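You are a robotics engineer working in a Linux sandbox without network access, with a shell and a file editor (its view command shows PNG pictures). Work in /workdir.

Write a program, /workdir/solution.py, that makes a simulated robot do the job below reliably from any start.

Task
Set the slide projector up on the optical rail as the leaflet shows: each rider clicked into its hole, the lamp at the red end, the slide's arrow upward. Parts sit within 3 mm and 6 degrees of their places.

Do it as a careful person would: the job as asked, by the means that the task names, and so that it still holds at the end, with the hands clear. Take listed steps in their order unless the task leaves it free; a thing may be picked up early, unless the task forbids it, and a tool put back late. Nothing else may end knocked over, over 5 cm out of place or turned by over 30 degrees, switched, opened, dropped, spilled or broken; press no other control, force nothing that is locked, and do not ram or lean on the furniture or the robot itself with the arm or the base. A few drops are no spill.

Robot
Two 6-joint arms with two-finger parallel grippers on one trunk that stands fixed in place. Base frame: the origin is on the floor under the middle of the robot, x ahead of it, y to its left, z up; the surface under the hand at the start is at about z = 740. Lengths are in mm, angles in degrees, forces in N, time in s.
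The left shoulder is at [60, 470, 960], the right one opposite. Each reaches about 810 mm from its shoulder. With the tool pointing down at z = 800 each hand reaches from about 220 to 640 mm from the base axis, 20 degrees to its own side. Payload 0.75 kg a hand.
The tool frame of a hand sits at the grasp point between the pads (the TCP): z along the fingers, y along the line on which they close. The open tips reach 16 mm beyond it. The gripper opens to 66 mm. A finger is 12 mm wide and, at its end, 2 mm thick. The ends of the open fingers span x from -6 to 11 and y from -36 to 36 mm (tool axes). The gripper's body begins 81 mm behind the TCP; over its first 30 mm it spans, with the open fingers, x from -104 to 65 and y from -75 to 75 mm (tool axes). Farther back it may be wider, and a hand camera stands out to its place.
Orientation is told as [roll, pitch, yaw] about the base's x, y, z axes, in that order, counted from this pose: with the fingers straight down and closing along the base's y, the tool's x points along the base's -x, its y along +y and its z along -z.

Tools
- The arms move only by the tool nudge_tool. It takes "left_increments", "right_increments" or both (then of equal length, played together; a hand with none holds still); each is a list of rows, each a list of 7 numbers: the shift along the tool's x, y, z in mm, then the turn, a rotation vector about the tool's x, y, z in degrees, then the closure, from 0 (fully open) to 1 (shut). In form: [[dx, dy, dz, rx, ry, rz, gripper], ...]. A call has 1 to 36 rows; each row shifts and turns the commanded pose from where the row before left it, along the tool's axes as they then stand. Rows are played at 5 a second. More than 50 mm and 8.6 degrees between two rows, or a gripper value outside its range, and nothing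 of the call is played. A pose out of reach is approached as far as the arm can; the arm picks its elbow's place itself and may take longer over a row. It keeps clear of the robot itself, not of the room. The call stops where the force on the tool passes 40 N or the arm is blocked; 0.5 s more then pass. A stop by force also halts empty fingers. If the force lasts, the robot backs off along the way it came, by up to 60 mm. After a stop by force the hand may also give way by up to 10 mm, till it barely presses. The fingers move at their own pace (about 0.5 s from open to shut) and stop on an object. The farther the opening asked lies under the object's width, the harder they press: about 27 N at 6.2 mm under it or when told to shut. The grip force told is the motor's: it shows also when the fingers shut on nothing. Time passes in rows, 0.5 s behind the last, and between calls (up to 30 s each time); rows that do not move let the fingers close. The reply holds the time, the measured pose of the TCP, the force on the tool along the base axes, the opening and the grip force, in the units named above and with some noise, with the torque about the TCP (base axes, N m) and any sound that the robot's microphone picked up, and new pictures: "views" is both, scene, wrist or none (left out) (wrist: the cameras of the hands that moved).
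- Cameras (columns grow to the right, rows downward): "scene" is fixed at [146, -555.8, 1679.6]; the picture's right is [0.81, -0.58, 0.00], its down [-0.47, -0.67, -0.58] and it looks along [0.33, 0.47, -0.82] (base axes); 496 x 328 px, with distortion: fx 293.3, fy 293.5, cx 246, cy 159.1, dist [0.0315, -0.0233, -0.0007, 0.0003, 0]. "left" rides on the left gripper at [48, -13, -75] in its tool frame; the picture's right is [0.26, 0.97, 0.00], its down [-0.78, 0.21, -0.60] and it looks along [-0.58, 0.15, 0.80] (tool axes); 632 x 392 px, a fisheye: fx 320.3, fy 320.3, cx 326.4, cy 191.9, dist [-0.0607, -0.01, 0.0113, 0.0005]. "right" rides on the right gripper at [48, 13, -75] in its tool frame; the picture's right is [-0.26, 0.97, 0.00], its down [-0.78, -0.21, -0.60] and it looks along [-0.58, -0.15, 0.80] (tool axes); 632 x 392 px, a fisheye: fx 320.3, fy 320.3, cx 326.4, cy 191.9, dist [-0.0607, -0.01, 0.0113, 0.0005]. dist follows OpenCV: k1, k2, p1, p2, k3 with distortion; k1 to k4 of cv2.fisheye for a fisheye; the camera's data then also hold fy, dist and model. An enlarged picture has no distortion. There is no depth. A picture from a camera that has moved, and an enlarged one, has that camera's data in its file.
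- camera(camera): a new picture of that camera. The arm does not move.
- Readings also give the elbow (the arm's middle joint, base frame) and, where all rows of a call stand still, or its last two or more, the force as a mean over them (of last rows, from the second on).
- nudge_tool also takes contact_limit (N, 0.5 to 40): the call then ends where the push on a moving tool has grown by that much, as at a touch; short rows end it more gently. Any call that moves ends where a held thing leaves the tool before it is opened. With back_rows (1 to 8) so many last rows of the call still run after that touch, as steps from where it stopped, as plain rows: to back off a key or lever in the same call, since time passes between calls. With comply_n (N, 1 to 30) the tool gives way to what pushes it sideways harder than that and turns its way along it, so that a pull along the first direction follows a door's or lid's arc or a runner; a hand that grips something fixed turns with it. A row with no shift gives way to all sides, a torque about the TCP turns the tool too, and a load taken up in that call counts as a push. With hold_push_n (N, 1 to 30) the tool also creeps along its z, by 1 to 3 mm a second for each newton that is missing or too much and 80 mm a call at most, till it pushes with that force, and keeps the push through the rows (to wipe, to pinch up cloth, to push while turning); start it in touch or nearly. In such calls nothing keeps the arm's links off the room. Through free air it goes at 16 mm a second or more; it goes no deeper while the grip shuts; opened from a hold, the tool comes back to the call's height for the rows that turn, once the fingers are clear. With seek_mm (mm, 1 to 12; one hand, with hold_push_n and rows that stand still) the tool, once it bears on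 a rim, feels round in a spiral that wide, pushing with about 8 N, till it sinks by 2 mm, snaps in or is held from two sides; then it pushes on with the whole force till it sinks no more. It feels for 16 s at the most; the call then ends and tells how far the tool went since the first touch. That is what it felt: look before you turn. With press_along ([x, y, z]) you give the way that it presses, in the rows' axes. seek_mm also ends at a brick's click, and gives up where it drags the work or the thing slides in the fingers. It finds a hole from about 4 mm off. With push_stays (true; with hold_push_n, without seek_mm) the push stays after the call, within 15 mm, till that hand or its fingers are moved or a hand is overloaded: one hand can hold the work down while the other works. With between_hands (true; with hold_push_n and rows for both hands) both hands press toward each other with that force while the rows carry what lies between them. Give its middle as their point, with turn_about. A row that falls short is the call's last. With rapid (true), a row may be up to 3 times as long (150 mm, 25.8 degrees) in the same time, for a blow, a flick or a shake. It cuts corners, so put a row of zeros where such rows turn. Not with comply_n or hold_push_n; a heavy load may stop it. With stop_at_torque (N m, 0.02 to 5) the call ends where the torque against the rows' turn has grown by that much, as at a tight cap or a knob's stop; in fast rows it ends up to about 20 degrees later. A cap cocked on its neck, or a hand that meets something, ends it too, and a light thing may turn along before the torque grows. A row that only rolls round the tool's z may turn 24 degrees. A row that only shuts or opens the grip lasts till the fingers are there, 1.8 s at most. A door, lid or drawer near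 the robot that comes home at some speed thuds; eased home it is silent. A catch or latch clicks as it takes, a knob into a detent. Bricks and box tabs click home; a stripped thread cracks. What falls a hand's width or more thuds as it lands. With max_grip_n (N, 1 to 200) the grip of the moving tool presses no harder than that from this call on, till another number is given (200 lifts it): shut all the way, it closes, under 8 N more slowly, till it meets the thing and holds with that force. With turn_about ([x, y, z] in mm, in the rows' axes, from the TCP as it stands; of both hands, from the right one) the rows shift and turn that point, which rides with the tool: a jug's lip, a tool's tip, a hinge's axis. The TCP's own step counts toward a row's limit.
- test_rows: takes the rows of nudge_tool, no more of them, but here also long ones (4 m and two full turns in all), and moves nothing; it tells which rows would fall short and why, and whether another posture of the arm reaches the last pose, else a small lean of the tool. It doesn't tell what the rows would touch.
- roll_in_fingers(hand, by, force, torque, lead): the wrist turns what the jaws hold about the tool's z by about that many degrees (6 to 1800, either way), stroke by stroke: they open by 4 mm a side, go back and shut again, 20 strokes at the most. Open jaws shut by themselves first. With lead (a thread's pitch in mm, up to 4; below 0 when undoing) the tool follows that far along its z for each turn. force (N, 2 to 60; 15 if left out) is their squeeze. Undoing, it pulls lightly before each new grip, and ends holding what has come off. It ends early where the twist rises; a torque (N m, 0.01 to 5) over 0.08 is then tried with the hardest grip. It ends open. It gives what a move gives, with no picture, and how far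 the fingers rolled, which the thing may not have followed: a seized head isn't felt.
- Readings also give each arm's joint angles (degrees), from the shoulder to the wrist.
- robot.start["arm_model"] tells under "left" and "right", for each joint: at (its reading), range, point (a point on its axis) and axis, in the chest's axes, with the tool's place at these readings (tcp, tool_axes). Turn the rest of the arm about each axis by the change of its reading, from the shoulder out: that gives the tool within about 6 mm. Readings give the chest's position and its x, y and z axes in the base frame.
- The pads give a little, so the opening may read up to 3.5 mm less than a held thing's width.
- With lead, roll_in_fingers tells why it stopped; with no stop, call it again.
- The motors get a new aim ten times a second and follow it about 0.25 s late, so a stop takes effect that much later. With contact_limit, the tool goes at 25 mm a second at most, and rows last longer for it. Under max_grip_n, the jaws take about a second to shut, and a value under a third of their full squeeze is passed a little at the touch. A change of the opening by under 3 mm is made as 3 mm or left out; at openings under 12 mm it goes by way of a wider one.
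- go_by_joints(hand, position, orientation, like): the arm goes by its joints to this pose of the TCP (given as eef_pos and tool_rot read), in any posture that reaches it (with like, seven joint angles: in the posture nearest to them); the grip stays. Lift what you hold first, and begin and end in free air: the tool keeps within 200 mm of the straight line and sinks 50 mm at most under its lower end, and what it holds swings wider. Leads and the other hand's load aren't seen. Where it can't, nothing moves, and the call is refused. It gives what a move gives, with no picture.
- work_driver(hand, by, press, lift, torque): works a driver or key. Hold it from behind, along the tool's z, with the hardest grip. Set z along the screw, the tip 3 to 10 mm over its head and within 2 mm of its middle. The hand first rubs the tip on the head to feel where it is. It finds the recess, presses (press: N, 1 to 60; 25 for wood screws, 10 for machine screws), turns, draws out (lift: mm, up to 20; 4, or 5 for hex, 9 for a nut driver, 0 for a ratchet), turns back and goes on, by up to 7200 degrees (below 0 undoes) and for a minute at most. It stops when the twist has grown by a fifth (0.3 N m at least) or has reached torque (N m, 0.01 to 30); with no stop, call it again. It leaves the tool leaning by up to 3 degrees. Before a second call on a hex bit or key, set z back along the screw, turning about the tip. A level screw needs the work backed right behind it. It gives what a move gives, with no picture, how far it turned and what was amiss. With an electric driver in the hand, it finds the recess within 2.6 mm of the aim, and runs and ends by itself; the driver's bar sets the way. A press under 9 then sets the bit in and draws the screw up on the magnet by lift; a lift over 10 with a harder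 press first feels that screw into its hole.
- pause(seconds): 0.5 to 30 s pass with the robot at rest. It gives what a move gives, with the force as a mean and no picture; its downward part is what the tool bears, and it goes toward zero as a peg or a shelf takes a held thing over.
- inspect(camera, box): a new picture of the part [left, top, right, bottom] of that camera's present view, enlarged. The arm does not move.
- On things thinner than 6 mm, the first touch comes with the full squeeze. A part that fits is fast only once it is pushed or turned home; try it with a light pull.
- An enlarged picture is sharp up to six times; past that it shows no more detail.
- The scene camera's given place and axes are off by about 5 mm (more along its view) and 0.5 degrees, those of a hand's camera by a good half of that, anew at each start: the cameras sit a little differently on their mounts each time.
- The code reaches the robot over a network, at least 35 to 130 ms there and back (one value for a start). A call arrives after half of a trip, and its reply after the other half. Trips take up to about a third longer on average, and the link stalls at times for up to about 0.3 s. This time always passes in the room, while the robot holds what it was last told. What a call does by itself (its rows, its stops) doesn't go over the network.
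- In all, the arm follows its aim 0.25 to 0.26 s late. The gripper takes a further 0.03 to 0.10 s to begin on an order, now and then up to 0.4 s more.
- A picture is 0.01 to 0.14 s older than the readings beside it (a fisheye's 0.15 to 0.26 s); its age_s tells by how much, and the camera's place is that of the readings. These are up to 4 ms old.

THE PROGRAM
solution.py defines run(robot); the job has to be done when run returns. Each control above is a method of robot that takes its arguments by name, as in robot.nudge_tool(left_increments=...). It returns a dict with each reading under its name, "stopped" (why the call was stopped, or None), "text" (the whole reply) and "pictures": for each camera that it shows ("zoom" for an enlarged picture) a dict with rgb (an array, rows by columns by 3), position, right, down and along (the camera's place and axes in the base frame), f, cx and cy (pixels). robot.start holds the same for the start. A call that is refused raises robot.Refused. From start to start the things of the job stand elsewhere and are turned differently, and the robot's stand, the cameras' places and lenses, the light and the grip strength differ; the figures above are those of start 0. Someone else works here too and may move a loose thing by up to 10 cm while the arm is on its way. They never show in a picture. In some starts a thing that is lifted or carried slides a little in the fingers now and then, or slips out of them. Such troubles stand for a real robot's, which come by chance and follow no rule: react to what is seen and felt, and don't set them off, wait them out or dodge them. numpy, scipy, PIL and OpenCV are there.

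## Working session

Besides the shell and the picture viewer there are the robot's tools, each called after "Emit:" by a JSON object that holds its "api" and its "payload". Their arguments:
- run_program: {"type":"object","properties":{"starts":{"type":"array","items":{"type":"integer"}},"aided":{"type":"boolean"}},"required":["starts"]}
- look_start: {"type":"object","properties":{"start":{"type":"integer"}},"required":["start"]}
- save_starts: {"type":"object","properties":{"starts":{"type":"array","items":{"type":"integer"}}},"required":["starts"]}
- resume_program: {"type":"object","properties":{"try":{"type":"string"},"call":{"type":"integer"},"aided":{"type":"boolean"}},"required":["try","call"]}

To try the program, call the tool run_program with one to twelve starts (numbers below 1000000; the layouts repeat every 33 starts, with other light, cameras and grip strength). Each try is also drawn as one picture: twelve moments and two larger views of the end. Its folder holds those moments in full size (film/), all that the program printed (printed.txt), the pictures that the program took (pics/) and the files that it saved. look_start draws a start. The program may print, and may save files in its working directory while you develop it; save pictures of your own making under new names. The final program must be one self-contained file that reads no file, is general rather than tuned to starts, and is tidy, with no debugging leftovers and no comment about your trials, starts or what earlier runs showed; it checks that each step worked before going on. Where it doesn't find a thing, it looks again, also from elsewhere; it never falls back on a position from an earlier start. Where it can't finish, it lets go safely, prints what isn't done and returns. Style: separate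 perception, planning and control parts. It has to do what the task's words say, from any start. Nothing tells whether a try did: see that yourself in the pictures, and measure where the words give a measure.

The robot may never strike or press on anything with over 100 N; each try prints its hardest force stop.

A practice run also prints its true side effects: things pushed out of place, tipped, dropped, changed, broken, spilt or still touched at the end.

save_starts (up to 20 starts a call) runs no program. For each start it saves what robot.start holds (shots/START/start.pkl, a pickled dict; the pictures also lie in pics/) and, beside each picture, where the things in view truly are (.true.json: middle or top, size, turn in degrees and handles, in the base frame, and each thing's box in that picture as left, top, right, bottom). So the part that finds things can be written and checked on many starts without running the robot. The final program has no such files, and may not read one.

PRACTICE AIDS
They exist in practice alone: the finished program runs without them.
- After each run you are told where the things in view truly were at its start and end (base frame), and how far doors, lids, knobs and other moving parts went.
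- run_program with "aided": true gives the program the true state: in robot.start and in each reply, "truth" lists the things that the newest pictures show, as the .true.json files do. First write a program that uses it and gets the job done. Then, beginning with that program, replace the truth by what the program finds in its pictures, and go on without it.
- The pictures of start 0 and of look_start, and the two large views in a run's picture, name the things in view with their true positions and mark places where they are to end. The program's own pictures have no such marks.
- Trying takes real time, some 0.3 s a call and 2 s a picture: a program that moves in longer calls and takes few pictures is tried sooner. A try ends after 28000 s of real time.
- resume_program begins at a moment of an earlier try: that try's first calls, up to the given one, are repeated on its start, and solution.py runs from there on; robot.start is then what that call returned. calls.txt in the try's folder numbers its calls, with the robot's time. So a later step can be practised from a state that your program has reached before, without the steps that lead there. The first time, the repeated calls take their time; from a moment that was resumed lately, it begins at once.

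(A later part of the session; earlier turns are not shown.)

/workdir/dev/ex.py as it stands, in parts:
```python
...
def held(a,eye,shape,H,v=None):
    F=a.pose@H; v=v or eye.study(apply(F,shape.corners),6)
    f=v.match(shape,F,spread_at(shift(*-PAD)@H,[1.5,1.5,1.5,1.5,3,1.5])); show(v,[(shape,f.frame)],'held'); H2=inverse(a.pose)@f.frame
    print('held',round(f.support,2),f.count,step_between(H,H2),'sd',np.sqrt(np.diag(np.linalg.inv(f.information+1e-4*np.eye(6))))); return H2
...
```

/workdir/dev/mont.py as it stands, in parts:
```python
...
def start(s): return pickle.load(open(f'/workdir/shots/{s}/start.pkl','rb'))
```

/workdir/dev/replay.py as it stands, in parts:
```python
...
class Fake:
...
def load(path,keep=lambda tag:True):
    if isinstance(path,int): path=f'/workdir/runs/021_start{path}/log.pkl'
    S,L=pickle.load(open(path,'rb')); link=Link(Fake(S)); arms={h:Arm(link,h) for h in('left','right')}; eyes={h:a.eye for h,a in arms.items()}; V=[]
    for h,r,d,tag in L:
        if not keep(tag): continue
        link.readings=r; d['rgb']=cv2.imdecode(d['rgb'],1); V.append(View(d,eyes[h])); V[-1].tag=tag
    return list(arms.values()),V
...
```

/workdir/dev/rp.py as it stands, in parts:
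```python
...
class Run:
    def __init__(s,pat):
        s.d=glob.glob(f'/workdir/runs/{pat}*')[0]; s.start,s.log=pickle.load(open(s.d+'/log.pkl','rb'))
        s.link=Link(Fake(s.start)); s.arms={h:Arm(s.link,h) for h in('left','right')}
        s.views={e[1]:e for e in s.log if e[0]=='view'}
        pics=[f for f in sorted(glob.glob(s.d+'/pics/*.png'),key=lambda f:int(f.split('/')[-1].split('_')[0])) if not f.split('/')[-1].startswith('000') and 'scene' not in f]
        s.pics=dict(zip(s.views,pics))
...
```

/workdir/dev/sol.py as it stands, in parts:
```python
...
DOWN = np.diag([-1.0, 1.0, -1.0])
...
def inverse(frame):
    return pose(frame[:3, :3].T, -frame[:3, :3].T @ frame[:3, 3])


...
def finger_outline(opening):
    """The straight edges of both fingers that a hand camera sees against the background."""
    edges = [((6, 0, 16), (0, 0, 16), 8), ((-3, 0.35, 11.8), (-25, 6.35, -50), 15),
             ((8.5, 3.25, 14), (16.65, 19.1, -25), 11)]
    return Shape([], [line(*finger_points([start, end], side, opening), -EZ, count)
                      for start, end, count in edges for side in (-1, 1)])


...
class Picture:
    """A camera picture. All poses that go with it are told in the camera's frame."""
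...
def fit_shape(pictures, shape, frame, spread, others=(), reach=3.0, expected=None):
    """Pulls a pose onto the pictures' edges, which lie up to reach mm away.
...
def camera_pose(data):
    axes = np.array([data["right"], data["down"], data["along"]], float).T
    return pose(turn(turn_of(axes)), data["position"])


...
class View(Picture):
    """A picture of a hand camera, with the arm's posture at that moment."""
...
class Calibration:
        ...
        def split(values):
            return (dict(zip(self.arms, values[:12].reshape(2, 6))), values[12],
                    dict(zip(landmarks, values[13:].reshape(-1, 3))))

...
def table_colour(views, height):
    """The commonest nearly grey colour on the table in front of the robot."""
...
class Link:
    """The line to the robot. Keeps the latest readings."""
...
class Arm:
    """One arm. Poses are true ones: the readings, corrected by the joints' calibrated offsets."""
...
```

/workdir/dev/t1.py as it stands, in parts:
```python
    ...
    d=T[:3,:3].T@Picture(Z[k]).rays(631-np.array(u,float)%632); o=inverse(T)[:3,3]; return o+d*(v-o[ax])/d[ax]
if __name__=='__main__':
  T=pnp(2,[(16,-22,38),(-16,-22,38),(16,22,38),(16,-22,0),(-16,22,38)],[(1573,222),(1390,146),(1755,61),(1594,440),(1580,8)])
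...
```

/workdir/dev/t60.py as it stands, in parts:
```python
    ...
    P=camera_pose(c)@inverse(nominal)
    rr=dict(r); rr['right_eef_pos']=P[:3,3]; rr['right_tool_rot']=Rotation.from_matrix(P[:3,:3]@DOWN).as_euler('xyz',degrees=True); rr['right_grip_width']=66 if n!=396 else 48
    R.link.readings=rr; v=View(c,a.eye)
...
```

```bash
cd /workdir; cat src/20_picture.py src/25_eye.py; sed -n 50,125p src/12_kit.py
```

```text
# =============================================================================
# Perception: pictures, and shapes fitted to their edges
# =============================================================================

class Picture:
    """A camera picture. All poses that go with it are told in the camera's frame."""

    DIRECTIONS = 12

    def __init__(self, data):
        self.rgb = np.asarray(data["rgb"])
        self.size = np.array(self.rgb.shape[1::-1])
        self.focal = float(data["f"])
        self.centre = np.array([data["cx"], data["cy"]], float)
        self.fisheye = np.asarray(data["dist"], float) if data.get("model") == "fisheye" else None
        self.usable = np.zeros(self.rgb.shape[:2], np.uint8)
        self.usable[3:-3, 3:-3] = 1
        if self.fisheye is not None:
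            rows, columns = np.indices(self.usable.shape)
            self.usable[np.hypot(columns - self.centre[0], rows - self.centre[1]) > 0.97 * self.focal] = 0

    def _bend(self, angle):
        return angle * np.polyval([*self.fisheye[::-1], 1], angle ** 2)

    def project(self, points):
        points = np.asarray(points, float)
        if self.fisheye is None:
            scale = 1 / np.maximum(points[..., 2], 1.0)
        else:
            aside = np.maximum(length(points[..., :2]), 1e-9)
            scale = self._bend(np.minimum(np.arctan2(aside, points[..., 2]), 1.6)) / aside
        return self.centre + self.focal * points[..., :2] * scale[..., None]

    def rays(self, pixels):
        flat = (np.asarray(pixels, float) - self.centre) / self.focal
        aside = np.maximum(length(flat), 1e-9)[..., None]
        angle = np.arctan(aside)
        if self.fisheye is not None:
            for _ in range(8):
                angle = angle + aside - self._bend(angle)
        return np.concatenate([flat / aside * np.sin(angle), np.cos(angle)], -1)

    def sees(self, pixels):
        spots = np.clip(np.rint(pixels), 0, self.size - 1).astype(int)
        return self.usable[spots[..., 1], spots[..., 0]] > 0

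    def cover(self, points, margin):
        """Takes the convex outline of these points out of the usable area."""
        hull = cv2.convexHull(np.clip(self.project(points), -2e4, 2e4).astype(np.int32))
        cv2.fillConvexPoly(self.usable, hull, 0)
        cv2.polylines(self.usable, [hull], True, 0, max(1, round(2 * np.radians(margin) * self.focal)))

    def shrunk(self, focal):
        """The same picture with at most this focal length."""
        factor = min(1.0, focal / self.focal)
        if factor > 0.75:
            return self
        size = np.rint(self.size * factor).astype(int)
        factor = size[0] / self.size[0]
        small = Picture({"rgb": cv2.resize(self.rgb, size, interpolation=cv2.INTER_AREA), "f": self.focal * factor,
                         **dict(zip(("cx", "cy"), (self.centre + 0.5) * factor - 0.5))})
        small.fisheye = self.fisheye
        small.usable &= cv2.erode(cv2.resize(self.usable, size, interpolation=cv2.INTER_NEAREST_EXACT), None)
        return small

    @cached_property
    def colours(self):
        """Log brightness, red over green, and green over blue."""
        mix = np.array([[0.3, 0.5, 0.2], [1, -1, 0], [0, 1, -1]], np.float32)
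        return np.log(cv2.GaussianBlur(self.rgb.astype(np.float32), (0, 0), 0.7) + 10) @ mix.T

    def sample(self, image, points):
        """The image's values at these points, and which of them are in view."""
        pixels = self.project(points)
        spots = np.clip(np.rint(pixels), 0, self.size - 1).astype(int)
        return image[spots[..., 1], spots[..., 0]], self.sees(pixels)

    @cached_property
    def tones(self):
        """Log brightness and two colour contrasts, in which edges are measured."""
        mix = np.array([[0.3, 0.5, 0.2], [1.2, -1.2, 0], [0.5, 0.5, -1.0]], np.float32)
        return cv2.GaussianBlur(np.log(self.rgb.astype(np.float32) + 25) @ mix.T, (0, 0), 0.7)

    @cached_property
    def edge_maps(self):
        """For each edge direction, how near each pixel lies to such an edge (half size)."""
        smooth = cv2.GaussianBlur(self.tones, (0, 0), 0.6)
        gx, gy = (cv2.Sobel(smooth, cv2.CV_32F, *order) / 8 for order in ((1, 0), (0, 1)))
        xx, yy, xy = dot(gx, gx), dot(gy, gy), dot(gx, gy)
        strength, angle = np.sqrt(np.hypot(xx - yy, 2 * xy)), np.arctan2(2 * xy, xx - yy) / 2
        rows, columns = np.indices(angle.shape, np.float32)
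        across = [cv2.remap(strength, columns + k * np.cos(angle), rows + k * np.sin(angle), cv2.INTER_LINEAR)
                  for k in (-1, 1, -4, 4)]
        ridge = np.maximum(strength - np.minimum(*across[2:]) - np.median(strength), 0)
        ridge = ridge / (ridge + 0.008) * (strength >= np.maximum(*across[:2])) * self.usable
        maps = []
        for index in range(self.DIRECTIONS):
            aligned = ridge * np.clip(2 * np.cos(angle - np.float32(np.pi * index / self.DIRECTIONS)) ** 24, 0, 1)
            thick = cv2.dilate(aligned, np.ones((3, 3), np.uint8))
            maps.append(cv2.GaussianBlur(thick, (0, 0), 1.3)[::2, ::2])
        return np.array(maps)

    def crossings(self, pixels, normals, spans, reach):
        """Offsets and weights of the edges that cross each sample's normal."""
        offsets = np.arange(-reach - 5, reach + 6, dtype=float)
        tangents = normals[:, ::-1] * [-1, 1] * np.clip(spans, 2, 24)[:, None]
        grid = (pixels[:, None, None] + offsets[:, None] * normals[:, None, None]
                + np.linspace(-0.45, 0.45, 7)[:, None, None] * tangents[:, None, None]).astype(np.float32)
        profile = cv2.remap(self.tones, grid.reshape(len(pixels), -1, 2), None, cv2.INTER_LINEAR,
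                            borderMode=cv2.BORDER_REPLICATE).reshape(*grid.shape[:3], 3).mean(1)
        slope = (profile[:, 5:-3] - profile[:, 3:-5]) / 2 - (profile[:, 8:] - profile[:, :-8]) / 16
        strength = length(slope) * (dot(slope, profile[:, 5:-3] - profile[:, 3:-5]) > 0)
        strength = np.minimum(strength, length(profile[:, 5:-3] - profile[:, 3:-5]) / 2)
        before, here, after = strength[:, :-2], strength[:, 1:-1], strength[:, 2:]
        places = offsets[5:-5] + 0.5 * (after - before) / np.maximum(2 * here - before - after, 1e-6)
        peaks = np.maximum(here - 1.5 * np.median(here), 0) * ((here > before) & (here >= after))
        peaks *= self.sees(grid[:, 3, 5:-5])
        best = np.argsort(-peaks, axis=1)[:, :4]
        peaks = np.take_along_axis(peaks, best, 1)
        weights = peaks / (peaks + 0.006) * np.sqrt(peaks / (peaks[:, :1] + 1e-9))
        return np.clip(np.take_along_axis(places, best, 1), -99, 99), weights


class Fit:
    """A shape's fitted pose, the share of its edges that were found there, and how sure the pose is."""

    def __init__(self, frame, support=0.0, count=0, information=None):
        self.frame, self.support, self.count = frame, support, count
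        self.information = np.zeros((6, 6)) if information is None else information


def visible_edges(picture, shape, frame, others=()):
    """Points (shape's frame), pixels, normals and pixel lengths of the edge samples in view."""
    points, tangents, spans = shape.outline(inverse(frame)[:3, 3])
    seen = apply(frame, points)
    pixels = picture.project(seen)
    run = picture.project(seen + 0.1 * tangents @ frame[:3, :3].T) - pixels
    keep = picture.sees(pixels) & (length(run) * length(seen) > 0.02 * picture.focal)
    for other, other_frame in others:
        back = inverse(other_frame)
        keep[keep] = ~other.hides(back[:3, 3], apply(back, 0.985 * seen[keep]))
    return points[keep], pixels[keep], unit(run[keep])[:, ::-1] * [1, -1], (10 * length(run) * spans)[keep]


def search_shape(picture, shape, frames, reach, others=(), keep=3):
    """Slides each pose over the picture by up to reach degrees.

    Gives the best matches: score, pose tried, and the slide as a rotation about the camera.
    """
    span = int(np.radians(reach) * picture.focal / 2) + 1
    maps = np.pad(picture.edge_maps, ((0, 0), (span, span), (span, span)))
    windows = np.lib.stride_tricks.sliding_window_view(maps, (2 * span + 1,) * 2, (1, 2))
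    found = []
    for frame in frames:
        points, pixels, normals, _ = visible_edges(picture, shape, frame, others)
        if len(points) < 10:
            continue
        spots = np.rint(pixels / 2).astype(int)
        directions = np.rint(np.arctan2(normals[:, 1], normals[:, 0]) / np.pi * picture.DIRECTIONS).astype(int)
        scores = windows[directions % picture.DIRECTIONS, spots[:, 1], spots[:, 0]].sum(0) / (len(points) + 10)
        for _ in range(min(keep, 1 + 4 // len(frames))):
            row, column = np.unravel_index(scores.argmax(), scores.shape)
            found.append((float(scores[row, column]), frame, pixels.mean(0), 2.0 * (np.array([column, row]) - span)))
            scores[max(row - 2, 0):row + 3, max(column - 2, 0):column + 3] = 0
    found.sort(key=lambda entry: -entry[0])
    return [(score, frame, swing(*picture.rays([middle, middle + slide])))
            for score, frame, middle, slide in found[:keep]]


def fit_shape(pictures, shape, frame, spread, others=(), reach=3.0, expected=None):
    """Pulls a pose onto the pictures' edges, which lie up to reach mm away.

    spread tells how far the pose may lie from the expected one: six deviations
    or a covariance, for a step in the shape's axes.
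    """
    expected = frame if expected is None else expected
    spread = np.asarray(spread, float)
    prior = np.linalg.inv(spread) if spread.ndim == 2 else np.diag(spread ** -2.0)
    result = Fit(frame)
    for width in (reach, reach / 2, reach / 4, 0.5, 0.0):
        tracks = []
        for picture in pictures:
            points, pixels, normals, spans = visible_edges(picture, shape, frame, others)
            if len(points) >= 4:
                scale = picture.focal / length(apply(frame, points)).mean()
                blur = max(0.6 + picture.focal / 2500, 0.5 * width * scale)
                places, weights = picture.crossings(pixels, normals, spans, int(2.2 * blur) + 3)
                tracks.append((picture, points, normals, dot(pixels, normals)[:, None] + places, weights, blur))
        if not tracks:
            return result
        for _ in range(3):
            information, pull, support = np.zeros((6, 6)), np.zeros(6), []
            for picture, points, normals, places, weights, blur in tracks:
                probes = apply(frame, points[:, None] + 0.01 * np.vstack([np.zeros(3), np.eye(3)]))
                along = dot(picture.project(probes), normals[:, None])
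                slope = (along[:, 1:] - along[:, :1]) / 0.01
                jacobian = np.hstack([slope, np.radians(np.cross(points, slope))])
                misses = places - along[:, :1]
                match = weights * np.exp(-0.5 * (misses / blur) ** 2)
                share = match / (match.sum(1, keepdims=True) + 0.2)
                information += (jacobian.T * share.sum(1)) @ jacobian / (2 * blur ** 2)
                pull += jacobian.T @ dot(share, misses) / (2 * blur ** 2)
                support.append(1.2 * share.sum(1))
            frame = frame @ step_pose(np.linalg.solve(information + prior,
                                                      pull + prior @ step_between(frame, expected)))
        support = np.concatenate(support)
        result = Fit(frame, support.mean(), len(support), information)
    return result


def camera_pose(data):
    axes = np.array([data["right"], data["down"], data["along"]], float).T
    return pose(turn(turn_of(axes)), data["position"])


def find_camera_mount(picture, nominal, opening):
    """Where a hand camera truly sits in the tool frame, told by its view of the fingers."""
    fingers, tool = finger_outline(opening), inverse(nominal)
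    tries = [shift(*unit(tool[:3, 3]) * depth) @ tool for depth in range(-9, 10, 3)]
    fits = [fit_shape([picture], fingers, pose(tool[:3, :3], slide @ frame[:3, 3]), [5, 5, 5, 0.3, 0.3, 0.3],
                      reach=2, expected=tool) for _, frame, slide in search_shape(picture, fingers, tries, 6)]
    best = max(fits, key=lambda fit: fit.support)
    return inverse(best.frame) if best.support > 0.7 else None


def cover_fingers(picture, mount, opening):
    for hull, side in itertools.product(FINGER_HULLS, (-1, 1)):
        picture.cover(apply(inverse(mount), np.vstack([finger_points(hull, side, opening + give)
                                                       for give in (0, 1.5)])), 0.6)
class View(Picture):
    """A picture of a hand camera, with the arm's posture at that moment."""

    def __init__(self, data, eye):
        super().__init__(data)
        self.eye, self.joints = eye, eye.arm.joints
        cover_fingers(self, eye.mount, eye.arm.opening)

    @property
    def camera(self):
        return self.eye.arm.links.forward(self.joints + self.eye.arm.offsets) @ self.eye.mount

    def colours_at(self, points):
        """The colours at these points (base frame), counted from the table's, and which are in view."""
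        colours, seen = self.sample(self.colours, apply(inverse(self.camera), points))
        return colours - self.eye.grey, seen

    def match(self, shape, frame, spread, others=()):
        """Fits a shape that is expected at this pose; poses are told in the base frame."""
        camera = self.camera
        back = inverse(camera)
        expected, others = back @ frame, [(other, back @ other_frame) for other, other_frame in others]
        spread = np.diag(np.square(spread)) if np.ndim(spread) == 1 else spread
        middle = apply(expected, shape.middle)
        aside = (np.eye(3) - np.outer(unit(middle), unit(middle))) @ expected[:3, :3] @ np.hstack(
            [np.eye(3), np.radians(np.cross(np.eye(3), shape.middle)).T])
        gain = spread @ aside.T @ np.linalg.inv(aside @ spread @ aside.T + 0.1 * np.eye(3))
        scale = np.repeat([1, np.radians(shape.radius)], 3)
        sizes, ways = np.linalg.eigh((spread - gain @ aside @ spread) * np.outer(scale, scale))
        counts = [min(int(np.sqrt(size) * 0.7), most) for size, most in zip(sizes[4:], (1, 4))]
        tries = [expected @ step_pose(ways[:, 4:] @ (np.sqrt(sizes[4:]) * steps * 2.5 / np.add(counts, 0.7)) / scale)
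                 for steps in itertools.product(*(range(-count, count + 1) for count in counts))]
        reach = np.degrees(np.arctan2(2.2 * np.sqrt(np.trace(aside @ spread @ aside.T)), length(middle)))
        starts = [expected]
        for _, tried, slide in search_shape(self.shrunk(1.6 * length(middle)), shape, tries, min(reach, 12), others):
            spot = apply(tried, shape.middle)
            starts.append(tried @ step_pose(gain @ (slide @ spot - spot)))
        fits = [fit_shape([self], shape, start, spread, others, length(middle) / 70, expected) for start in starts]
        steps = [step_between(expected, fit.frame) for fit in fits]
        best = fits[np.argmax([fit.support * fit.count / (fit.count + 6) - 0.003 * step @ np.linalg.solve(spread, step)
                               for fit, step in zip(fits, steps)])]
        best.frame = camera @ best.frame
        return best


class Eye:
    """The camera on one hand."""

    def __init__(self, arm):
        self.arm = arm
        data = arm.link.robot.start["pictures"][arm.name]
        self.lens = Picture(data)
        nominal = inverse(arm.read_pose) @ camera_pose(data)
        found = find_camera_mount(self.lens, nominal, arm.opening)
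        self.mount = nominal if found is None else found
        self.grey = np.array([5.0, 0.0, 0.0])

    @property
    def pose(self):
        return self.arm.pose @ self.mount

    def glance(self):
        return View(self.arm.link.call("camera", camera=self.arm.name)["pictures"][self.arm.name], self)

    def study(self, points, margin):
        """An enlarged picture of these points with a margin in mm."""
        seen = apply(inverse(self.pose), np.reshape(points, (-1, 3)))
        pixels = np.clip(self.lens.project(seen), 0, self.lens.size)
        half = np.ptp(pixels, axis=0).max() / 2 + margin * self.lens.focal / length(seen).mean()
        half = np.clip(half, 50, self.lens.size.min() / 2)
        middle = np.clip((pixels.min(0) + pixels.max(0)) / 2, half, self.lens.size - half)
        box = np.rint([*(middle - half), *(middle + half)]).astype(int).tolist()
        return View(self.arm.link.call("inspect", camera=self.arm.name, box=box)["pictures"]["zoom"], self)


class Landmark:
    """Something that stands level and still, a known height above the table."""

    def __init__(self, frame, level):
        self.place = np.array([*frame[:2, 3], heading(frame[:3, 0])])
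        self.level = level

    def frame(self, table, place=None):
        x, y, yaw = self.place if place is None else place
        return pose(turn(EZ * yaw), (x, y, table + self.level))


class Calibration:
    """Finds the joints' offsets and the table's height from sightings of landmarks."""

    OFFSET_SPREAD = np.array([1.5, 1, 1, 3, 3, 3])
    CAMERA_SPREAD = [0.6, 0.6, 0.6, 0.2, 0.2, 0.2]
    TABLE, TABLE_SPREAD = 740.0, 2.0

    def __init__(self, arms):
        self.arms, self.sightings, self.table = arms, [], self.TABLE

    def add(self, view, landmark, fit):
        seen = inverse(view.camera) @ fit.frame
        spread = 4 * np.linalg.inv(fit.information + 0.01 * np.eye(6)) + spread_at(seen, self.CAMERA_SPREAD)
        self.sightings.append((view.eye, view.joints, landmark, seen, np.linalg.inv(np.linalg.cholesky(spread))))
        self.solve()

    def solve(self):
        landmarks = list(dict.fromkeys(sighting[2] for sighting in self.sightings))

        def split(values):
            return (dict(zip(self.arms, values[:12].reshape(2, 6))), values[12],
                    dict(zip(landmarks, values[13:].reshape(-1, 3))))

        def misses(values):
            offsets, table, places = split(values)
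            rows = [values[:12] / np.tile(self.OFFSET_SPREAD, 2), [(table - self.TABLE) / self.TABLE_SPREAD]]
            for eye, joints, landmark, seen, weight in self.sightings:
                camera = eye.arm.links.forward(joints + offsets[eye.arm]) @ eye.mount
                miss = weight @ step_between(camera @ seen, landmark.frame(table, places[landmark]))
                rows.append(miss / (1 + miss @ miss / 30) ** 0.25)
            return np.concatenate(rows)

        start = np.concatenate([*(arm.offsets for arm in self.arms), [self.table], *(mark.place for mark in landmarks)])
        offsets, self.table, places = split(least_squares(misses, start, max_nfev=12, ftol=1e-3).x)
        for arm in self.arms:
            arm.offsets = offsets[arm]
        for landmark in landmarks:
            landmark.place = places[landmark]


class Kind:
    """A sort of part.

    entry is how far it slides from its first touch to its seat, sides are the directions in which
    it can lie stably, and twins the turns that leave it the same. It is held by one of its pinches,
    and pressed down with the fingertips on its crown. On the boards it stands in its fixture.
    """

    def __init__(self, name, shape, colour, entry, sides, twins, pinches, crown=None, fixture=None):
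        self.name, self.shape, self.colour, self.entry = name, shape, colour, entry
        self.sides, self.twins, self.pinches, self.crown, self.fixture = sides, twins, pinches, crown, fixture


def mount_kind(name, colour):
    pinches = [Pinch(quarter[:3, 1], apply(quarter, (x, 0, 42)), 50, abs(x) / 8)
               for quarter in QUARTERS for x in (-4, 0, 4)]
    pinches += [Pinch(EX, apply(quarter, (0, 0, 44)), 6, 1.5) for quarter in QUARTERS]
    return Kind(name, mount_shape(colour), colour, 34, [EX, -EX, -EZ], [a @ b for a in QUARTERS for b in HALF_TURNS],
                pinches, Pinch(EY, (0, 0, 50), 30), STAND_SHAPE)


HALF_TURNS = [spin(), spin(z=180)]
QUARTERS = [shift(z=25) @ spin(x=angle) @ shift(z=-25) for angle in (0, 90, 180, 270)]
RAIL = Kind("rail", RAIL_SHAPE, "red", 0, [], [spin()],
            [Pinch(EY, (x, 0, 21), 30, (x / 40) ** 2) for x in (-80, -40, 0, 40, 80)])
RIDER = Kind("rider", RIDER_SHAPE, "grey", 12, [-EZ, EX, -EX, EY, -EY], HALF_TURNS,
             [Pinch(EY, (0, 0, 26), 44, 0.1), Pinch(EX, (0, 0, 26), 32), Pinch(EX, (0, 0, 35), 32, 3)]
             + [Pinch(EY, (x, 0, z), 44, 3) for x in (-12, 12) for z in (8, 34)]
             + [Pinch(EX, (0, y, z), 32, 3) for y in (-18, 18) for z in (8, 34)]
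             + [Pinch(EZ, (x, 0, 25), 26, 4) for x in (-12, 12)], Pinch(EX, (0, 0, 38), 19))
LAMP = Kind("lamp", LAMP_SHAPE, "green", 20, [-EX, EZ], [spin()],
            [Pinch(EY, (-4, 0, 62), 50), Pinch(EY, (-4, 0, 75), 50, 0.1), Pinch(EY, (3, 0, 83), 50, 0.4),
             Pinch(EY, (-14, 0, 50), 50, 0.4), Pinch(EY, (21, 0, 58), 60, 1.5), Pinch(EX, (-6, 0, 83), 40, 0.6)]
            + [Pinch(EX, (-6, y, 83), 40, 0.8) for y in (-14, 14)] + [Pinch(EX, (1, y, 40), 54, 1.2) for y in (-18, 18)]
            + [Pinch(EZ, (3, y, 63), 58, 1.8) for y in (-17, 17)], Pinch(EY, (0, 0, 92), 16))
HOLDER = Kind("holder", HOLDER_SHAPE, "black", 20, [EX, -EX], HALF_TURNS,
              [Pinch(EX, (0, 0, 39), 14), Pinch(EY, (0, 0, 55), 60, 2)]
              + [Pinch(EY, (0, y, 64), 9, 1.2) for y in (-25.5, 25.5)], Pinch(EY, (0, 0, 76), 53), SOCKET_SHAPE)
SCREEN = Kind("screen", SCREEN_SHAPE, "white", 20, [EX, -EX], HALF_TURNS,
              [Pinch(EX, (0, 0, 78), 4), Pinch(EY, (0, 0, 23), 10, 1)]
              + [Pinch(EY, (x, 0, 33), 28, 2) for x in (-5, 5)], Pinch(EY, (0, 0, 112), 16), SOCKET_SHAPE)
FILTER = mount_kind("yellow filter", "yellow")
CONDENSER = mount_kind("blue lens", "blue")
SLIDE = mount_kind("slide", "orange")
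OBJECTIVE = mount_kind("red lens", "red")
```

Emit:
{"api": "save_starts", "payload": {"starts": [292,293,294,295,296,297,298,300,301,302,303,304]}}

```text
shots/292: start.pkl, pics/000_scene.true.json, pics/000_right.true.json, pics/000_left.true.json
shots/293: start.pkl, pics/000_scene.true.json, pics/000_right.true.json, pics/000_left.true.json
shots/294: start.pkl, pics/000_scene.true.json, pics/000_right.true.json, pics/000_left.true.json
shots/295: start.pkl, pics/000_scene.true.json, pics/000_right.true.json, pics/000_left.true.json
shots/296: start.pkl, pics/000_scene.true.json, pics/000_right.true.json, pics/000_left.true.json
shots/297: start.pkl, pics/000_scene.true.json, pics/000_right.true.json, pics/000_left.true.json
shots/298: start.pkl, pics/000_scene.true.json, pics/000_right.true.json, pics/000_left.true.json
shots/300: start.pkl, pics/000_scene.true.json, pics/000_right.true.json, pics/000_left.true.json
shots/301: start.pkl, pics/000_scene.true.json, pics/000_right.true.json, pics/000_left.true.json
shots/302: start.pkl, pics/000_scene.true.json, pics/000_right.true.json, pics/000_left.true.json
shots/303: start.pkl, pics/000_scene.true.json, pics/000_right.true.json, pics/000_left.true.json
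shots/304: start.pkl, pics/000_scene.true.json, pics/000_right.true.json, pics/000_left.true.json
```

Emit:
{"api": "save_starts", "payload": {"starts": [305,306,307,308,309,310,311,312,313,314,315]}}

```text
shots/305: start.pkl, pics/000_scene.true.json, pics/000_right.true.json, pics/000_left.true.json
shots/306: start.pkl, pics/000_scene.true.json, pics/000_right.true.json, pics/000_left.true.json
shots/307: start.pkl, pics/000_scene.true.json, pics/000_right.true.json, pics/000_left.true.json
shots/308: start.pkl, pics/000_scene.true.json, pics/000_right.true.json, pics/000_left.true.json
shots/309: start.pkl, pics/000_scene.true.json, pics/000_right.true.json, pics/000_left.true.json
shots/310: start.pkl, pics/000_scene.true.json, pics/000_right.true.json, pics/000_left.true.json
shots/311: start.pkl, pics/000_scene.true.json, pics/000_right.true.json, pics/000_left.true.json
shots/312: start.pkl, pics/000_scene.true.json, pics/000_right.true.json, pics/000_left.true.json
shots/313: start.pkl, pics/000_scene.true.json, pics/000_right.true.json, pics/000_left.true.json
shots/314: start.pkl, pics/000_scene.true.json, pics/000_right.true.json, pics/000_left.true.json
shots/315: start.pkl, pics/000_scene.true.json, pics/000_right.true.json, pics/000_left.true.json
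```

```bash
cd /workdir; mkdir -p keep/plain; for d in runs/040_* runs/048_*; do [ -d keep/$(basename $d) ] || cp -r $d keep/; done; rmdir keep/plain; cat dev/replay.py; sed -n 1,50p src/12_kit.py; cat src/10_shape.py src/15_gripper.py
```

```text
from viz import *
import types,time
class Fake:
    Refused=KeyError
    def __init__(s,S): s.start=S
STARTS=[34,35,36,45,46,50,56,58,63]
def load(path,keep=lambda tag:True):
    if isinstance(path,int): path=f'/workdir/runs/021_start{path}/log.pkl'
    S,L=pickle.load(open(path,'rb')); link=Link(Fake(S)); arms={h:Arm(link,h) for h in('left','right')}; eyes={h:a.eye for h,a in arms.items()}; V=[]
    for h,r,d,tag in L:
        if not keep(tag): continue
        link.readings=r; d['rgb']=cv2.imdecode(d['rgb'],1); V.append(View(d,eyes[h])); V[-1].tag=tag
    return list(arms.values()),V
def dr(v,items,**k): B=inverse(v.camera); return np.ascontiguousarray(draw(v,[(s,B@T) for s,T in items],**k)[::-1,::-1])
def loadc(s,keep=lambda t:isinstance(t,str)):
    arms,V=load(s,keep); o,table,rail=pickle.load(open('/workdir/dev/cal21.pkl','rb'))[s]
    for a,x in zip(arms,o): a.offsets=x
    return arms,V,table,rail
def gimg(m): return np.repeat(np.clip(255*np.asarray(m,float),0,255).astype(np.uint8)[::-1,::-1,None],3,2)
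KINDS={'lamp':LAMP,'holder':HOLDER,'screen':SCREEN,'filter':FILTER,'blue':CONDENSER,'slide':SLIDE,'red':OBJECTIVE,'rider':RIDER,'rail':RAIL}
def kind_of(t): return next((k for n,k in KINDS.items() if n in t['name']),None)
def loadg(s,keep=lambda t:isinstance(t,str)):
    arms,V,table,rail=loadc(s,keep)
    for e in {v.eye for v in V}: e.grey=table_colour([v for v in V if v.eye is e and v.tag=='lookout'],table)
    return arms,V,table,rail
def scene_of(path):
    g,rail,frames,cal=pickle.load(open(path,'rb')); sc=Scene(); sc.ground=Ground.__new__(Ground); sc.ground.__dict__.update(g); t=g['top']; sc.ground.beyond=depth_in((np.maximum.accumulate(t,axis=0)|~t.any(0))&~t); sc.place_rail(rail)
    for p,f in zip(sc.parts,frames): p.frame,p.lost=f,f is None
    return sc
def some_arms():
    link=Link(Fake(start(0))); return [Arm(link,'left'),Arm(link,'right')]
def hs(h,F): T=F@h.grasp; return '%s%d/%.0f'%(h.arm.name[0],(h.part.kind.pinches+[h.pinch]).index(h.pinch),-np.sign(T[2,0])*angle_between(T[:3,2],-EZ))
def block(x, y, z0, z1, bevel, colour, at=0.0):
    """A box that is centred on the z axis, or lies off it along x."""
    return (at - x, at + x, -y, y, z0, z1, bevel, colour)


def collar(x, y, hole_x, hole_y, z0, z1, bevel, colour):
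    """Four boxes around a hole."""
    return [(*span, z0, z1, bevel, colour) for span in (
        (-x, x, hole_y, y), (-x, x, -y, -hole_y), (hole_x, x, -hole_y, hole_y), (-x, -hole_x, -hole_y, hole_y))]


def slot_frame(at):
    """The bar and the two grooved posts that take a mount."""
    boxes = [block(7, 30, 34, 42, 0.5, "black", at)]
    for side in (-1, 1):
        boxes.append((at - 7, at + 7, *sorted((25.3 * side, 30 * side)), 42, 76, 0.5, "black"))
        boxes += [(at + x0, at + x1, *sorted((21 * side, 25.3 * side)), 42, 75, 0, "black")
                  for x0, x1 in ((-7, -3.35), (3.35, 7))]
    return boxes


def mount_shape(colour):
    return Shape([block(3, 24.75, 2, 48, 0.5, colour), block(3, 23, 0.25, 49.75, 0.5, colour)],
                 [ring((3 * side, 0, 25), EX * side, 18.5, 20) for side in (-1, 1)])


HOLES = (-134.5, -69.5, -17.5, 45.5, 143.5)
PEG = [block(5, 5, 2.2, 34, 0, "steel"), block(3.8, 3.8, 0, 2.2, 0, "steel")]
RAIL_SHAPE = Shape(
    [(-164.5, -160, -15, 15, 12, 34, 0, "red"), (-160, 164.5, -15, 15, 12, 34, 0, "steel")]
    + [block(16, 60, 0, 12, 2.2, "black", at) for at in (-119.5, 120.5)],
    [ring((x, 0, 34), EZ, 2.8, 8) for x in HOLES], spacing=7)
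RIDER_SHAPE = Shape(
    collar(16, 22, 5.2, 5.2, 18, 38, 0.5, "grey") + [block(16, 22, 12, 18, 0.5, "grey")]
    + [(-16, 16, y0, y1, 2, 12, 0, "grey") for y0, y1 in ((-22, -15.3), (15.3, 22))],
    [line((16 * side, -20, 18), (16 * side, 20, 18), EX * side, 7) for side in (-1, 1)]
    + [line((-14, 22 * side, z), (14, 22 * side, z), EY * side, 5) for side in (-1, 1) for z in (12, 18)])
HOLDER_SHAPE = Shape(slot_frame(0) + PEG)
LAMP_SHAPE = Shape(slot_frame(21) + PEG + [block(20, 25, 34, 92, 3, "green", -6)], [ring((14.2, 0, 67), EX, 16, 20)])
SCREEN_SHAPE = Shape([block(6, 14, 34, 46, 0.7, "black"), block(2.1, 45, 40, 112, 0.7, "white")] + PEG)
SOCKET_SHAPE = Shape(collar(14, 14, 5.3, 5.3, 0, 18, 0.3, "wood"))
STAND_SHAPE = Shape([block(11, 31.4, 0, 14, 0.3, "wood")])


class Pinch:
    """A place for the fingers on a part: the axis they close along, the point between them, their gap, and a cost."""

    def __init__(self, axis, point, width, cost=0.0):
        self.axis, self.point, self.width, self.cost = axis, point, width, cost

# =============================================================================
# Shapes: the kit's parts as boxes, with sample points on their edges
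# =============================================================================

class Shape:
    """A rigid body made of boxes (x0, x1, y0, y1, z0, z1, bevel, colour).

    Edge samples are rows of: point, tangent, the normals of the two faces that
    meet there, the bevel and the length of edge that the sample stands for.
    """

    def __init__(self, boxes, marks=(), spacing=4.0):
        self.low = np.array([box[0:6:2] for box in boxes], float).reshape(-1, 3)
        self.high = np.array([box[1:6:2] for box in boxes], float).reshape(-1, 3)
        self.colours = [box[7] for box in boxes]
        rows = [row for index, box in enumerate(boxes) for row in self._box_edges(index, box[6], spacing)]
        self.edges = np.array(rows + [row for mark in marks for row in mark], float)

    @classmethod
    def joined(cls, pieces):
        """One shape out of several (shape, pose) that stand square to each other."""
        whole = cls([])
        corners = np.vstack([apply(frame, shape.corners) for shape, frame in pieces])
        whole.low, whole.high = corners.min(1), corners.max(1)
        whole.edges = np.vstack([np.hstack([apply(frame, shape.edges[:, :3]),
                                            shape.edges[:, 3:12] @ np.kron(np.eye(3), frame[:3, :3].T),
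                                            shape.edges[:, 12:]]) for shape, frame in pieces])
        return whole

    def _colour_at(self, point):
        inside = np.flatnonzero(((point > self.low) & (point < self.high)).all(1))
        return self.colours[inside[0]] if len(inside) else None

    def _box_edges(self, index, bevel, spacing):
        middle, half = (self.low[index] + self.high[index]) / 2, (self.high[index] - self.low[index]) / 2
        for axis, sign1, sign2 in itertools.product(range(3), (-1, 1), (-1, 1)):
            along, normal1, normal2 = np.roll(np.eye(3), -axis, 0) * [[1], [sign1], [sign2]]
            span = 2 * (half[axis] - bevel) - 1.5
            if span < 1:
                continue
            count = max(1, round(span / spacing))
            for offset in (np.arange(count) + 0.5) * span / count - span / 2:
                point = middle + half * (normal1 + normal2) + offset * along
                beside = [self._colour_at(point + 0.1 * way)
                          for way in (normal1 - normal2, normal2 - normal1, normal1 + normal2)]
                if not any(beside):
                    yield [*point, *along, *normal1, *normal2, bevel, span / count]
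                elif self.colours[index] not in beside and not (beside[0] and beside[1]):
                    free = normal2 if beside[0] else normal1
                    yield [*point, *along, *free, *free, 0, span / count]

    @cached_property
    def corners(self):
        picks = np.array(list(itertools.product((0, 1), repeat=3)))
        return self.low[:, None] + picks * (self.high - self.low)[:, None]

    @cached_property
    def middle(self):
        return (self.low.min(0) + self.high.max(0)) / 2

    @cached_property
    def radius(self):
        return length(self.corners - self.middle).max()

    @cached_property
    def skin(self):
        """Points just outside the faces, and the colour under each."""
        points, colours = [], []
        for low, high, colour in zip(self.low, self.high, self.colours):
            lines = [np.linspace(a, b, 2 * max(1, round((b - a) / 8)) + 1)[1::2] for a, b in zip(low, high)]
            for axis in range(3):
                face = list(itertools.product(*lines[:axis], (low[axis] - 0.1, high[axis] + 0.1), *lines[axis + 1:]))
                points += face
                colours += [colour] * len(face)
        outside = self.distance(np.array(points)) > 0
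        return np.array(points)[outside], np.array(colours)[outside]

    def hides(self, eye, points):
        """Which points lie behind a box, seen from the eye (all in the shape's frame)."""
        rays = (points - eye)[:, None] + 1e-9
        near, far = (self.low - eye) / rays, (self.high - eye) / rays
        enter, leave = np.minimum(near, far).max(2), np.maximum(near, far).min(2)
        return ((enter < leave) & (enter < 1) & (leave > 0)).any(1)

    def distance(self, points):
        """Distance of points from the shape; negative inside."""
        beyond = np.maximum(self.low - points[:, None], points[:, None] - self.high)
        return (length(np.maximum(beyond, 0)) + np.minimum(beyond.max(2), 0)).min(1)

    def outline(self, eye):
        """Points, tangents and lengths of the edge samples that show from the eye."""
        point, along, normal1, normal2 = (self.edges[:, i:i + 3] for i in (0, 3, 6, 9))
        bevel = self.edges[:, 12:13]
        sight = unit(eye - point)
        facing = np.sort([dot(sight, normal1), dot(sight, normal2)], axis=0)
        shows = (facing[1] > 0.03) & ((facing[0] < 0.03) | (facing[0] > 0.1))
        shows[shows] = ~self.hides(eye, (point + 0.15 * (normal1 + normal2) + 0.5 * sight)[shows])
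        rim = unit(np.cross(along, sight))
        rim *= np.sign(dot(rim, normal1 + normal2))[:, None]
        outward = np.where(facing[0, :, None] < 0.03, rim, unit(normal1 + normal2))
        point = point + bevel * (outward - normal1 - normal2)
        return point[shows], along[shows], self.edges[shows, 13]


def ring(centre, normal, radius, count=12):
    """Edge samples on a circle that is drawn on a face."""
    normal = np.asarray(normal, float)
    spokes = [turn(normal * 360 * i / count) @ np.roll(normal, 1) for i in range(count)]
    return [[*(centre + radius * spoke), *np.cross(normal, spoke), *normal, *normal, 0, 3 * radius / count]
            for spoke in spokes]


def line(start, end, normal, count):
    """Edge samples on a straight line that is drawn on a face."""
    run = np.subtract(end, start)
    return [[*(start + run * (i + 0.5) / count), *unit(run), *normal, *normal, 0, 0.8 * length(run) / count]
            for i in range(count)]
# The gripper. A finger's corners are (x, distance outward from its pad, z) in the tool frame.
FULL_OPENING = 66.0
PAD, FINGERTIP = np.array([[3.3, 0, 12], [3.3, 0, 16]])
FINGER_HULLS = (
    np.array([(8.1, 0, 16), (-1.5, 0, 16), (8.1, 2.4, 16), (-1.5, 2.4, 16),
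              (18.9, 5, -36), (18.9, 23.6, -36), (-28.5, 7.3, -60), (-28.5, 30, -60)]),
    np.array([(x, y, z) for x, z in ((19, -36), (25, -44), (26, -53), (20, -70), (-30, -70)) for y in (6, 31)]),
)


def finger_points(points, side, opening):
    return (np.asarray(points, float) + [0, opening / 2, 0]) * [1, side, 1]


def finger_outline(opening):
    """The straight edges of both fingers that a hand camera sees against the background."""
    edges = [((6, 0, 16), (0, 0, 16), 8), ((-3, 0.35, 11.8), (-25, 6.35, -50), 15),
             ((8.5, 3.25, 14), (16.65, 19.1, -25), 11)]
    return Shape([], [line(*finger_points([start, end], side, opening), -EZ, count)
                      for start, end, count in edges for side in (-1, 1)])


def finger_skin(depths, opening, count, margin=0.0):
    """Points on the inner and outer faces of both fingers, at these distances from their tips."""
    points = [(x, y, 16 - depth) for depth in depths for y in (0.096 * depth, min(2.4 + 0.41 * depth, 31))
              for x in np.linspace(-1.5 - 0.355 * depth - margin, 8.1 + 0.22 * depth + margin, count)]
    return np.vstack([finger_points(points, side, opening) for side in (-1, 1)])


def gripper_skin(opening):
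    """Points all over the fingers, the gripper's body and the wrist."""
    body = [(x, y, -81) for x in np.linspace(-104, 65, 8) for y in np.linspace(-75, 75, 7)]
    rear = [(x, y, -125) for x in (-104, -20, 65) for y in (-75, 0, 75)]
    wrist = [(x, y, -215) for x in (-45, 45) for y in (-45, 45)]
    return np.vstack([finger_skin((0, 8, 17, 27, 40, 55, 70), opening, 3), body, rear, wrist])


def opening_for(width):
    return min(width + 16, FULL_OPENING)
```

```bash
cd /workdir; cat keep/048_start306/pics/528_zoom.json; echo; cat src/60_arm.py | sed -n 1,140p; grep -n "def spread_at" -A8 src/*.py
```

```text
{"position": [303.6, -216.7, 989.3], "right": [0.1665, 0.9814, 0.0953], "down": [0.704, -0.186, 0.6855], "along": [0.6904, -0.0471, -0.7218], "f": 389.3, "cx": 341.8, "cy": 340.5, "age_s": 0.207}
# =============================================================================
# Control: moving the arms
# =============================================================================

class Trouble(Exception):
    """A step did not work out."""


class Link:
    """The line to the robot. Keeps the latest readings."""

    def __init__(self, robot):
        self.robot = robot
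        self.readings = robot.start

    def call(self, tool, **arguments):
        try:
            reply = getattr(self.robot, tool)(**arguments)
        except self.robot.Refused as refusal:
            raise Trouble(f"{tool} was refused: {refusal}") from refusal
        if "left_eef_pos" in reply:
            self.readings = reply
        return reply


class Arm:
    """One arm. Poses are true ones: the readings, corrected by the joints' calibrated offsets."""

    STIFFNESS = np.array([1.5, 4.5, 4.5, 0.85, 2.0, 0.3])

    def __init__(self, link, name):
        self.link, self.name = link, name
        start = link.robot.start
        self.links = Kinematics(start["arm_model"][name], np.array(start["chest position"]))
        self.side = np.sign(self.links.shoulder[1])
        self.offsets = np.zeros(6)
        self.aim = self.joints
        self.closure = 0.0
        self.heard_click = False
        self.sag = np.zeros(6)
        self.eye = Eye(self)

    def reading(self, key):
        return self.link.readings[f"{self.name}_{key}"]

    @property
    def read_pose(self):
        rotation = Rotation.from_euler("xyz", self.reading("tool_rot"), degrees=True).as_matrix()
        return pose(rotation @ DOWN, self.reading("eef_pos"))

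    @property
    def joints(self):
        return self.links.solve(self.read_pose)

    @property
    def pose(self):
        return self.links.forward(self.joints + self.offsets)

    @property
    def opening(self):
        return self.reading("grip_width")

    @property
    def push(self):
        return self.reading("ft_force")[2]

    @property
    def touches(self):
        return self.push > 5.5

    def joints_for(self, frame):
        return self.links.solve(frame) - self.offsets

    def within_reach(self, frame):
        """The pose, tipped about the TCP and drawn toward the shoulder as far as the joints' ends ask for it."""
        tipped = self.links.forward(np.clip(self.joints_for(frame), *self.links.ends) + self.offsets)
        return self.links.pulled_in(pose(tipped[:3, :3], frame[:3, 3]))

    def stretch(self, joints):
        return length(self.links.wrist(self.links.forward(joints))[:2])

    def usual_sag(self, joints):
        """By how much the aim has to differ from these joint angles to bear the arm's own weight."""
        return np.array([0, 0.6 - self.stretch(joints) / 278, -0.4, 0, 0, 0])

    def slack(self, joints):
        """By how much the aim has to lead each of the three big joints to overcome its friction."""
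        return np.array([0.1, max(self.stretch(joints) / 600, 0.55), 0.46])

    def rows_through(self, aims, pace):
        """Rows that take the aim through these joint angles, by at most pace mm a row."""
        rows = []
        for aim in np.clip(aims, *self.links.ends):
            for count in itertools.count(max(1, int(np.ceil(abs(aim - self.aim).max() / 12)))):
                frames = self.links.forward(np.linspace(self.aim, aim, count + 1))
                steps = np.array([step_between(a, b) for a, b in zip(frames, frames[1:])])
                if length(steps[:, :3]).max() <= pace and length(steps[:, 3:]).max() <= min(8.4, 1 + pace / 4):
                    break
            rows += [[*step, self.closure] for step in steps.tolist()]
            self.aim = np.array(aim)
        return rows

    def play(self, rows, rest=0):
        rows = rows + [[0.0] * 6 + [self.closure]] * rest
        for first in range(0, len(rows), 36):
            reply = self.link.call("nudge_tool", **{f"{self.name}_increments": rows[first:first + 36]})
            self.heard_click |= "snap" in reply["text"] or "click" in reply["text"]
            if reply["stopped"] or "out of reach" in reply["text"]:
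                self.anchor()
                raise Trouble(f"the {self.name} arm fell short of its aim: {reply['stopped'] or 'out of reach'}")

    def set_fingers(self, opening):
        closure = float(np.clip(1 - opening / FULL_OPENING, 0, 1))
        if closure != self.closure:
            self.closure = closure
            self.play([], rest=2)

    def anchor(self):
        """Orders the very pose that the arm is read at, so that its aim is known."""
        self.aim, self.sag = self.joints, np.zeros(6)
        self.link.call("go_by_joints", hand=self.name, position=self.reading("eef_pos"),
                       orientation=self.reading("tool_rot"), like=self.reading("joint angles"))

    def travel(self, frames, pace=45.0, rest=0):
        """Moves through these poses, straight in joint space, each big joint led by its slack."""
        stations, aims = [self.joints] + [self.joints_for(frame) for frame in frames], []
        for start, end in zip(stations, stations[1:]):
            lead = np.r_[np.clip((end - start)[:3] / 0.3, -1, 1) * self.slack(end), 0, 0, 0]
            aims += [joints + self.usual_sag(joints) + lead for joints in ([end] if aims else [start, end])]
        self.sag = self.usual_sag(stations[-1])
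        self.play(self.rows_through(aims, pace), rest)
        self.note_lag(stations[-2])

    def inch(self, point, target, weights=(1, 1, 0.3), rest=0):
        """One short shift that takes a point of the tool to the target.

        The three big joints stick till their aim leads them by their slack, while the wrist follows at once.
        """
        joints = self.joints
        lead, slack = (self.aim - joints - self.sag)[:3], self.slack(joints)
src/00_head.py:70:def spread_at(frame, deviations):
src/00_head.py-71-    """Covariance of a step in the axes of frame, given the deviations of a step of the body that carries it."""
src/00_head.py-72-    carry = np.kron(np.eye(2), frame[:3, :3].T)
src/00_head.py-73-    carry[:3, 3:] = frame[:3, :3].T @ np.radians(np.cross(np.eye(3), frame[:3, 3])).T
src/00_head.py-74-    return carry @ np.diag(np.square(deviations)) @ carry.T
src/00_head.py-75-
src/00_head.py-76-
src/00_head.py-77-def blend(start, end, share):
src/00_head.py-78-    return start @ step_pose(share * step_between(start, end))
```

```bash
cd /workdir/dev; cat > scr.py <<'E'
"""held-screen pictures of plain runs"""
from rp import *
import os
class Plain:
    def __init__(s,d):
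        s.d=d; s.n=int(d.split('start')[1]); s.start=pickle.load(open(f'/workdir/shots/{s.n}/start.pkl','rb'))
        s.link=Link(Fake(s.start)); s.arm=a=Arm(s.link,'right'); s.nominal=inverse(a.read_pose)@camera_pose(s.start['pictures']['right'])
        s.files={int(f.split('/')[-1].split('_')[0]):f for f in glob.glob(d+'/pics/*.png') if 'scene' not in f and 'left' not in f}
        V=[s.view(n,66) for n in sorted(s.files)[1:6] if 'right' in s.files[n]]; a.eye.grey=table_colour(V,740)
    def view(s,n,opening=2.9):
        f=s.files[n]; c=json.load(open(f[:-3]+'json')); c['rgb']=cv2.imread(f)[...,::-1]
        P=camera_pose(c)@inverse(s.nominal); rr=dict(s.start)
        rr['right_eef_pos']=P[:3,3]; rr['right_tool_rot']=Rotation.from_matrix(P[:3,:3]@DOWN).as_euler('xyz',degrees=True); rr['right_grip_width']=opening
        s.link.readings=rr; v=View(c,s.arm.eye); v.data=c; return v
if __name__=='__main__':
    out={}
    for d in sorted(glob.glob('/workdir/keep/04[08]_start*')):
        if '299' in d: continue
        R=Plain(d); held=[]
        for n in sorted(R.files):
            if n<350 or n>760: continue
            try: v=R.view(n)
            except Exception as e: continue
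            f=fit_shape([Picture(v.data)],finger_outline(3.5),inverse(R.arm.eye.mount),[.5,.5,.5,.1,.1,.1],reach=1)
            if f.support>.45 and f.count>15: held.append(n)
        ks=sorted(R.files); out[d]=(ks[ks.index(held[0])-1],held) if held else None; print(d,out[d],flush=True)
    pickle.dump(out,open('scr.pkl','wb'))
E
python3 scr.py
```

```text
/workdir/keep/040_start292 (538, [540, 542, 548])
/workdir/keep/040_start293 (675, [677])
/workdir/keep/040_start294 (520, [522, 524, 526, 532, 542, 549, 560])
/workdir/keep/040_start295 (570, [573, 586, 611, 622])
/workdir/keep/040_start296 (572, [575])
/workdir/keep/040_start297 (518, [520, 522])
/workdir/keep/040_start298 (533, [543, 545, 547, 554])
/workdir/keep/040_start300 (564, [574, 576, 578, 586])
/workdir/keep/040_start301 (536, [546, 548, 551, 560])
/workdir/keep/040_start302 (432, [435, 437, 515, 517, 519, 597])
/workdir/keep/040_start303 (503, [513, 515, 517, 525, 537])
/workdir/keep/048_start304 (506, [508, 517])
/workdir/keep/048_start305 (512, [522, 524, 526, 533])
/workdir/keep/048_start306 (513, [524, 526, 528, 530, 536, 538, 541, 544, 547, 549, 555, 563, 565, 573])
/workdir/keep/048_start307 (512, [514])
/workdir/keep/048_start308 (577, [587, 589, 591, 601])
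/workdir/keep/048_start309 (603, [614, 616, 618, 627])
/workdir/keep/048_start310 (447, [451, 517, 519, 521, 528])
/workdir/keep/048_start311 (589, [600, 602, 604, 612])
/workdir/keep/048_start312 (559, [571, 573, 576, 583])
/workdir/keep/048_start313 (501, [512, 514, 523])
/workdir/keep/048_start314 (578, [588, 590, 611])
/workdir/keep/048_start315 (537, [540, 542, 548])
```

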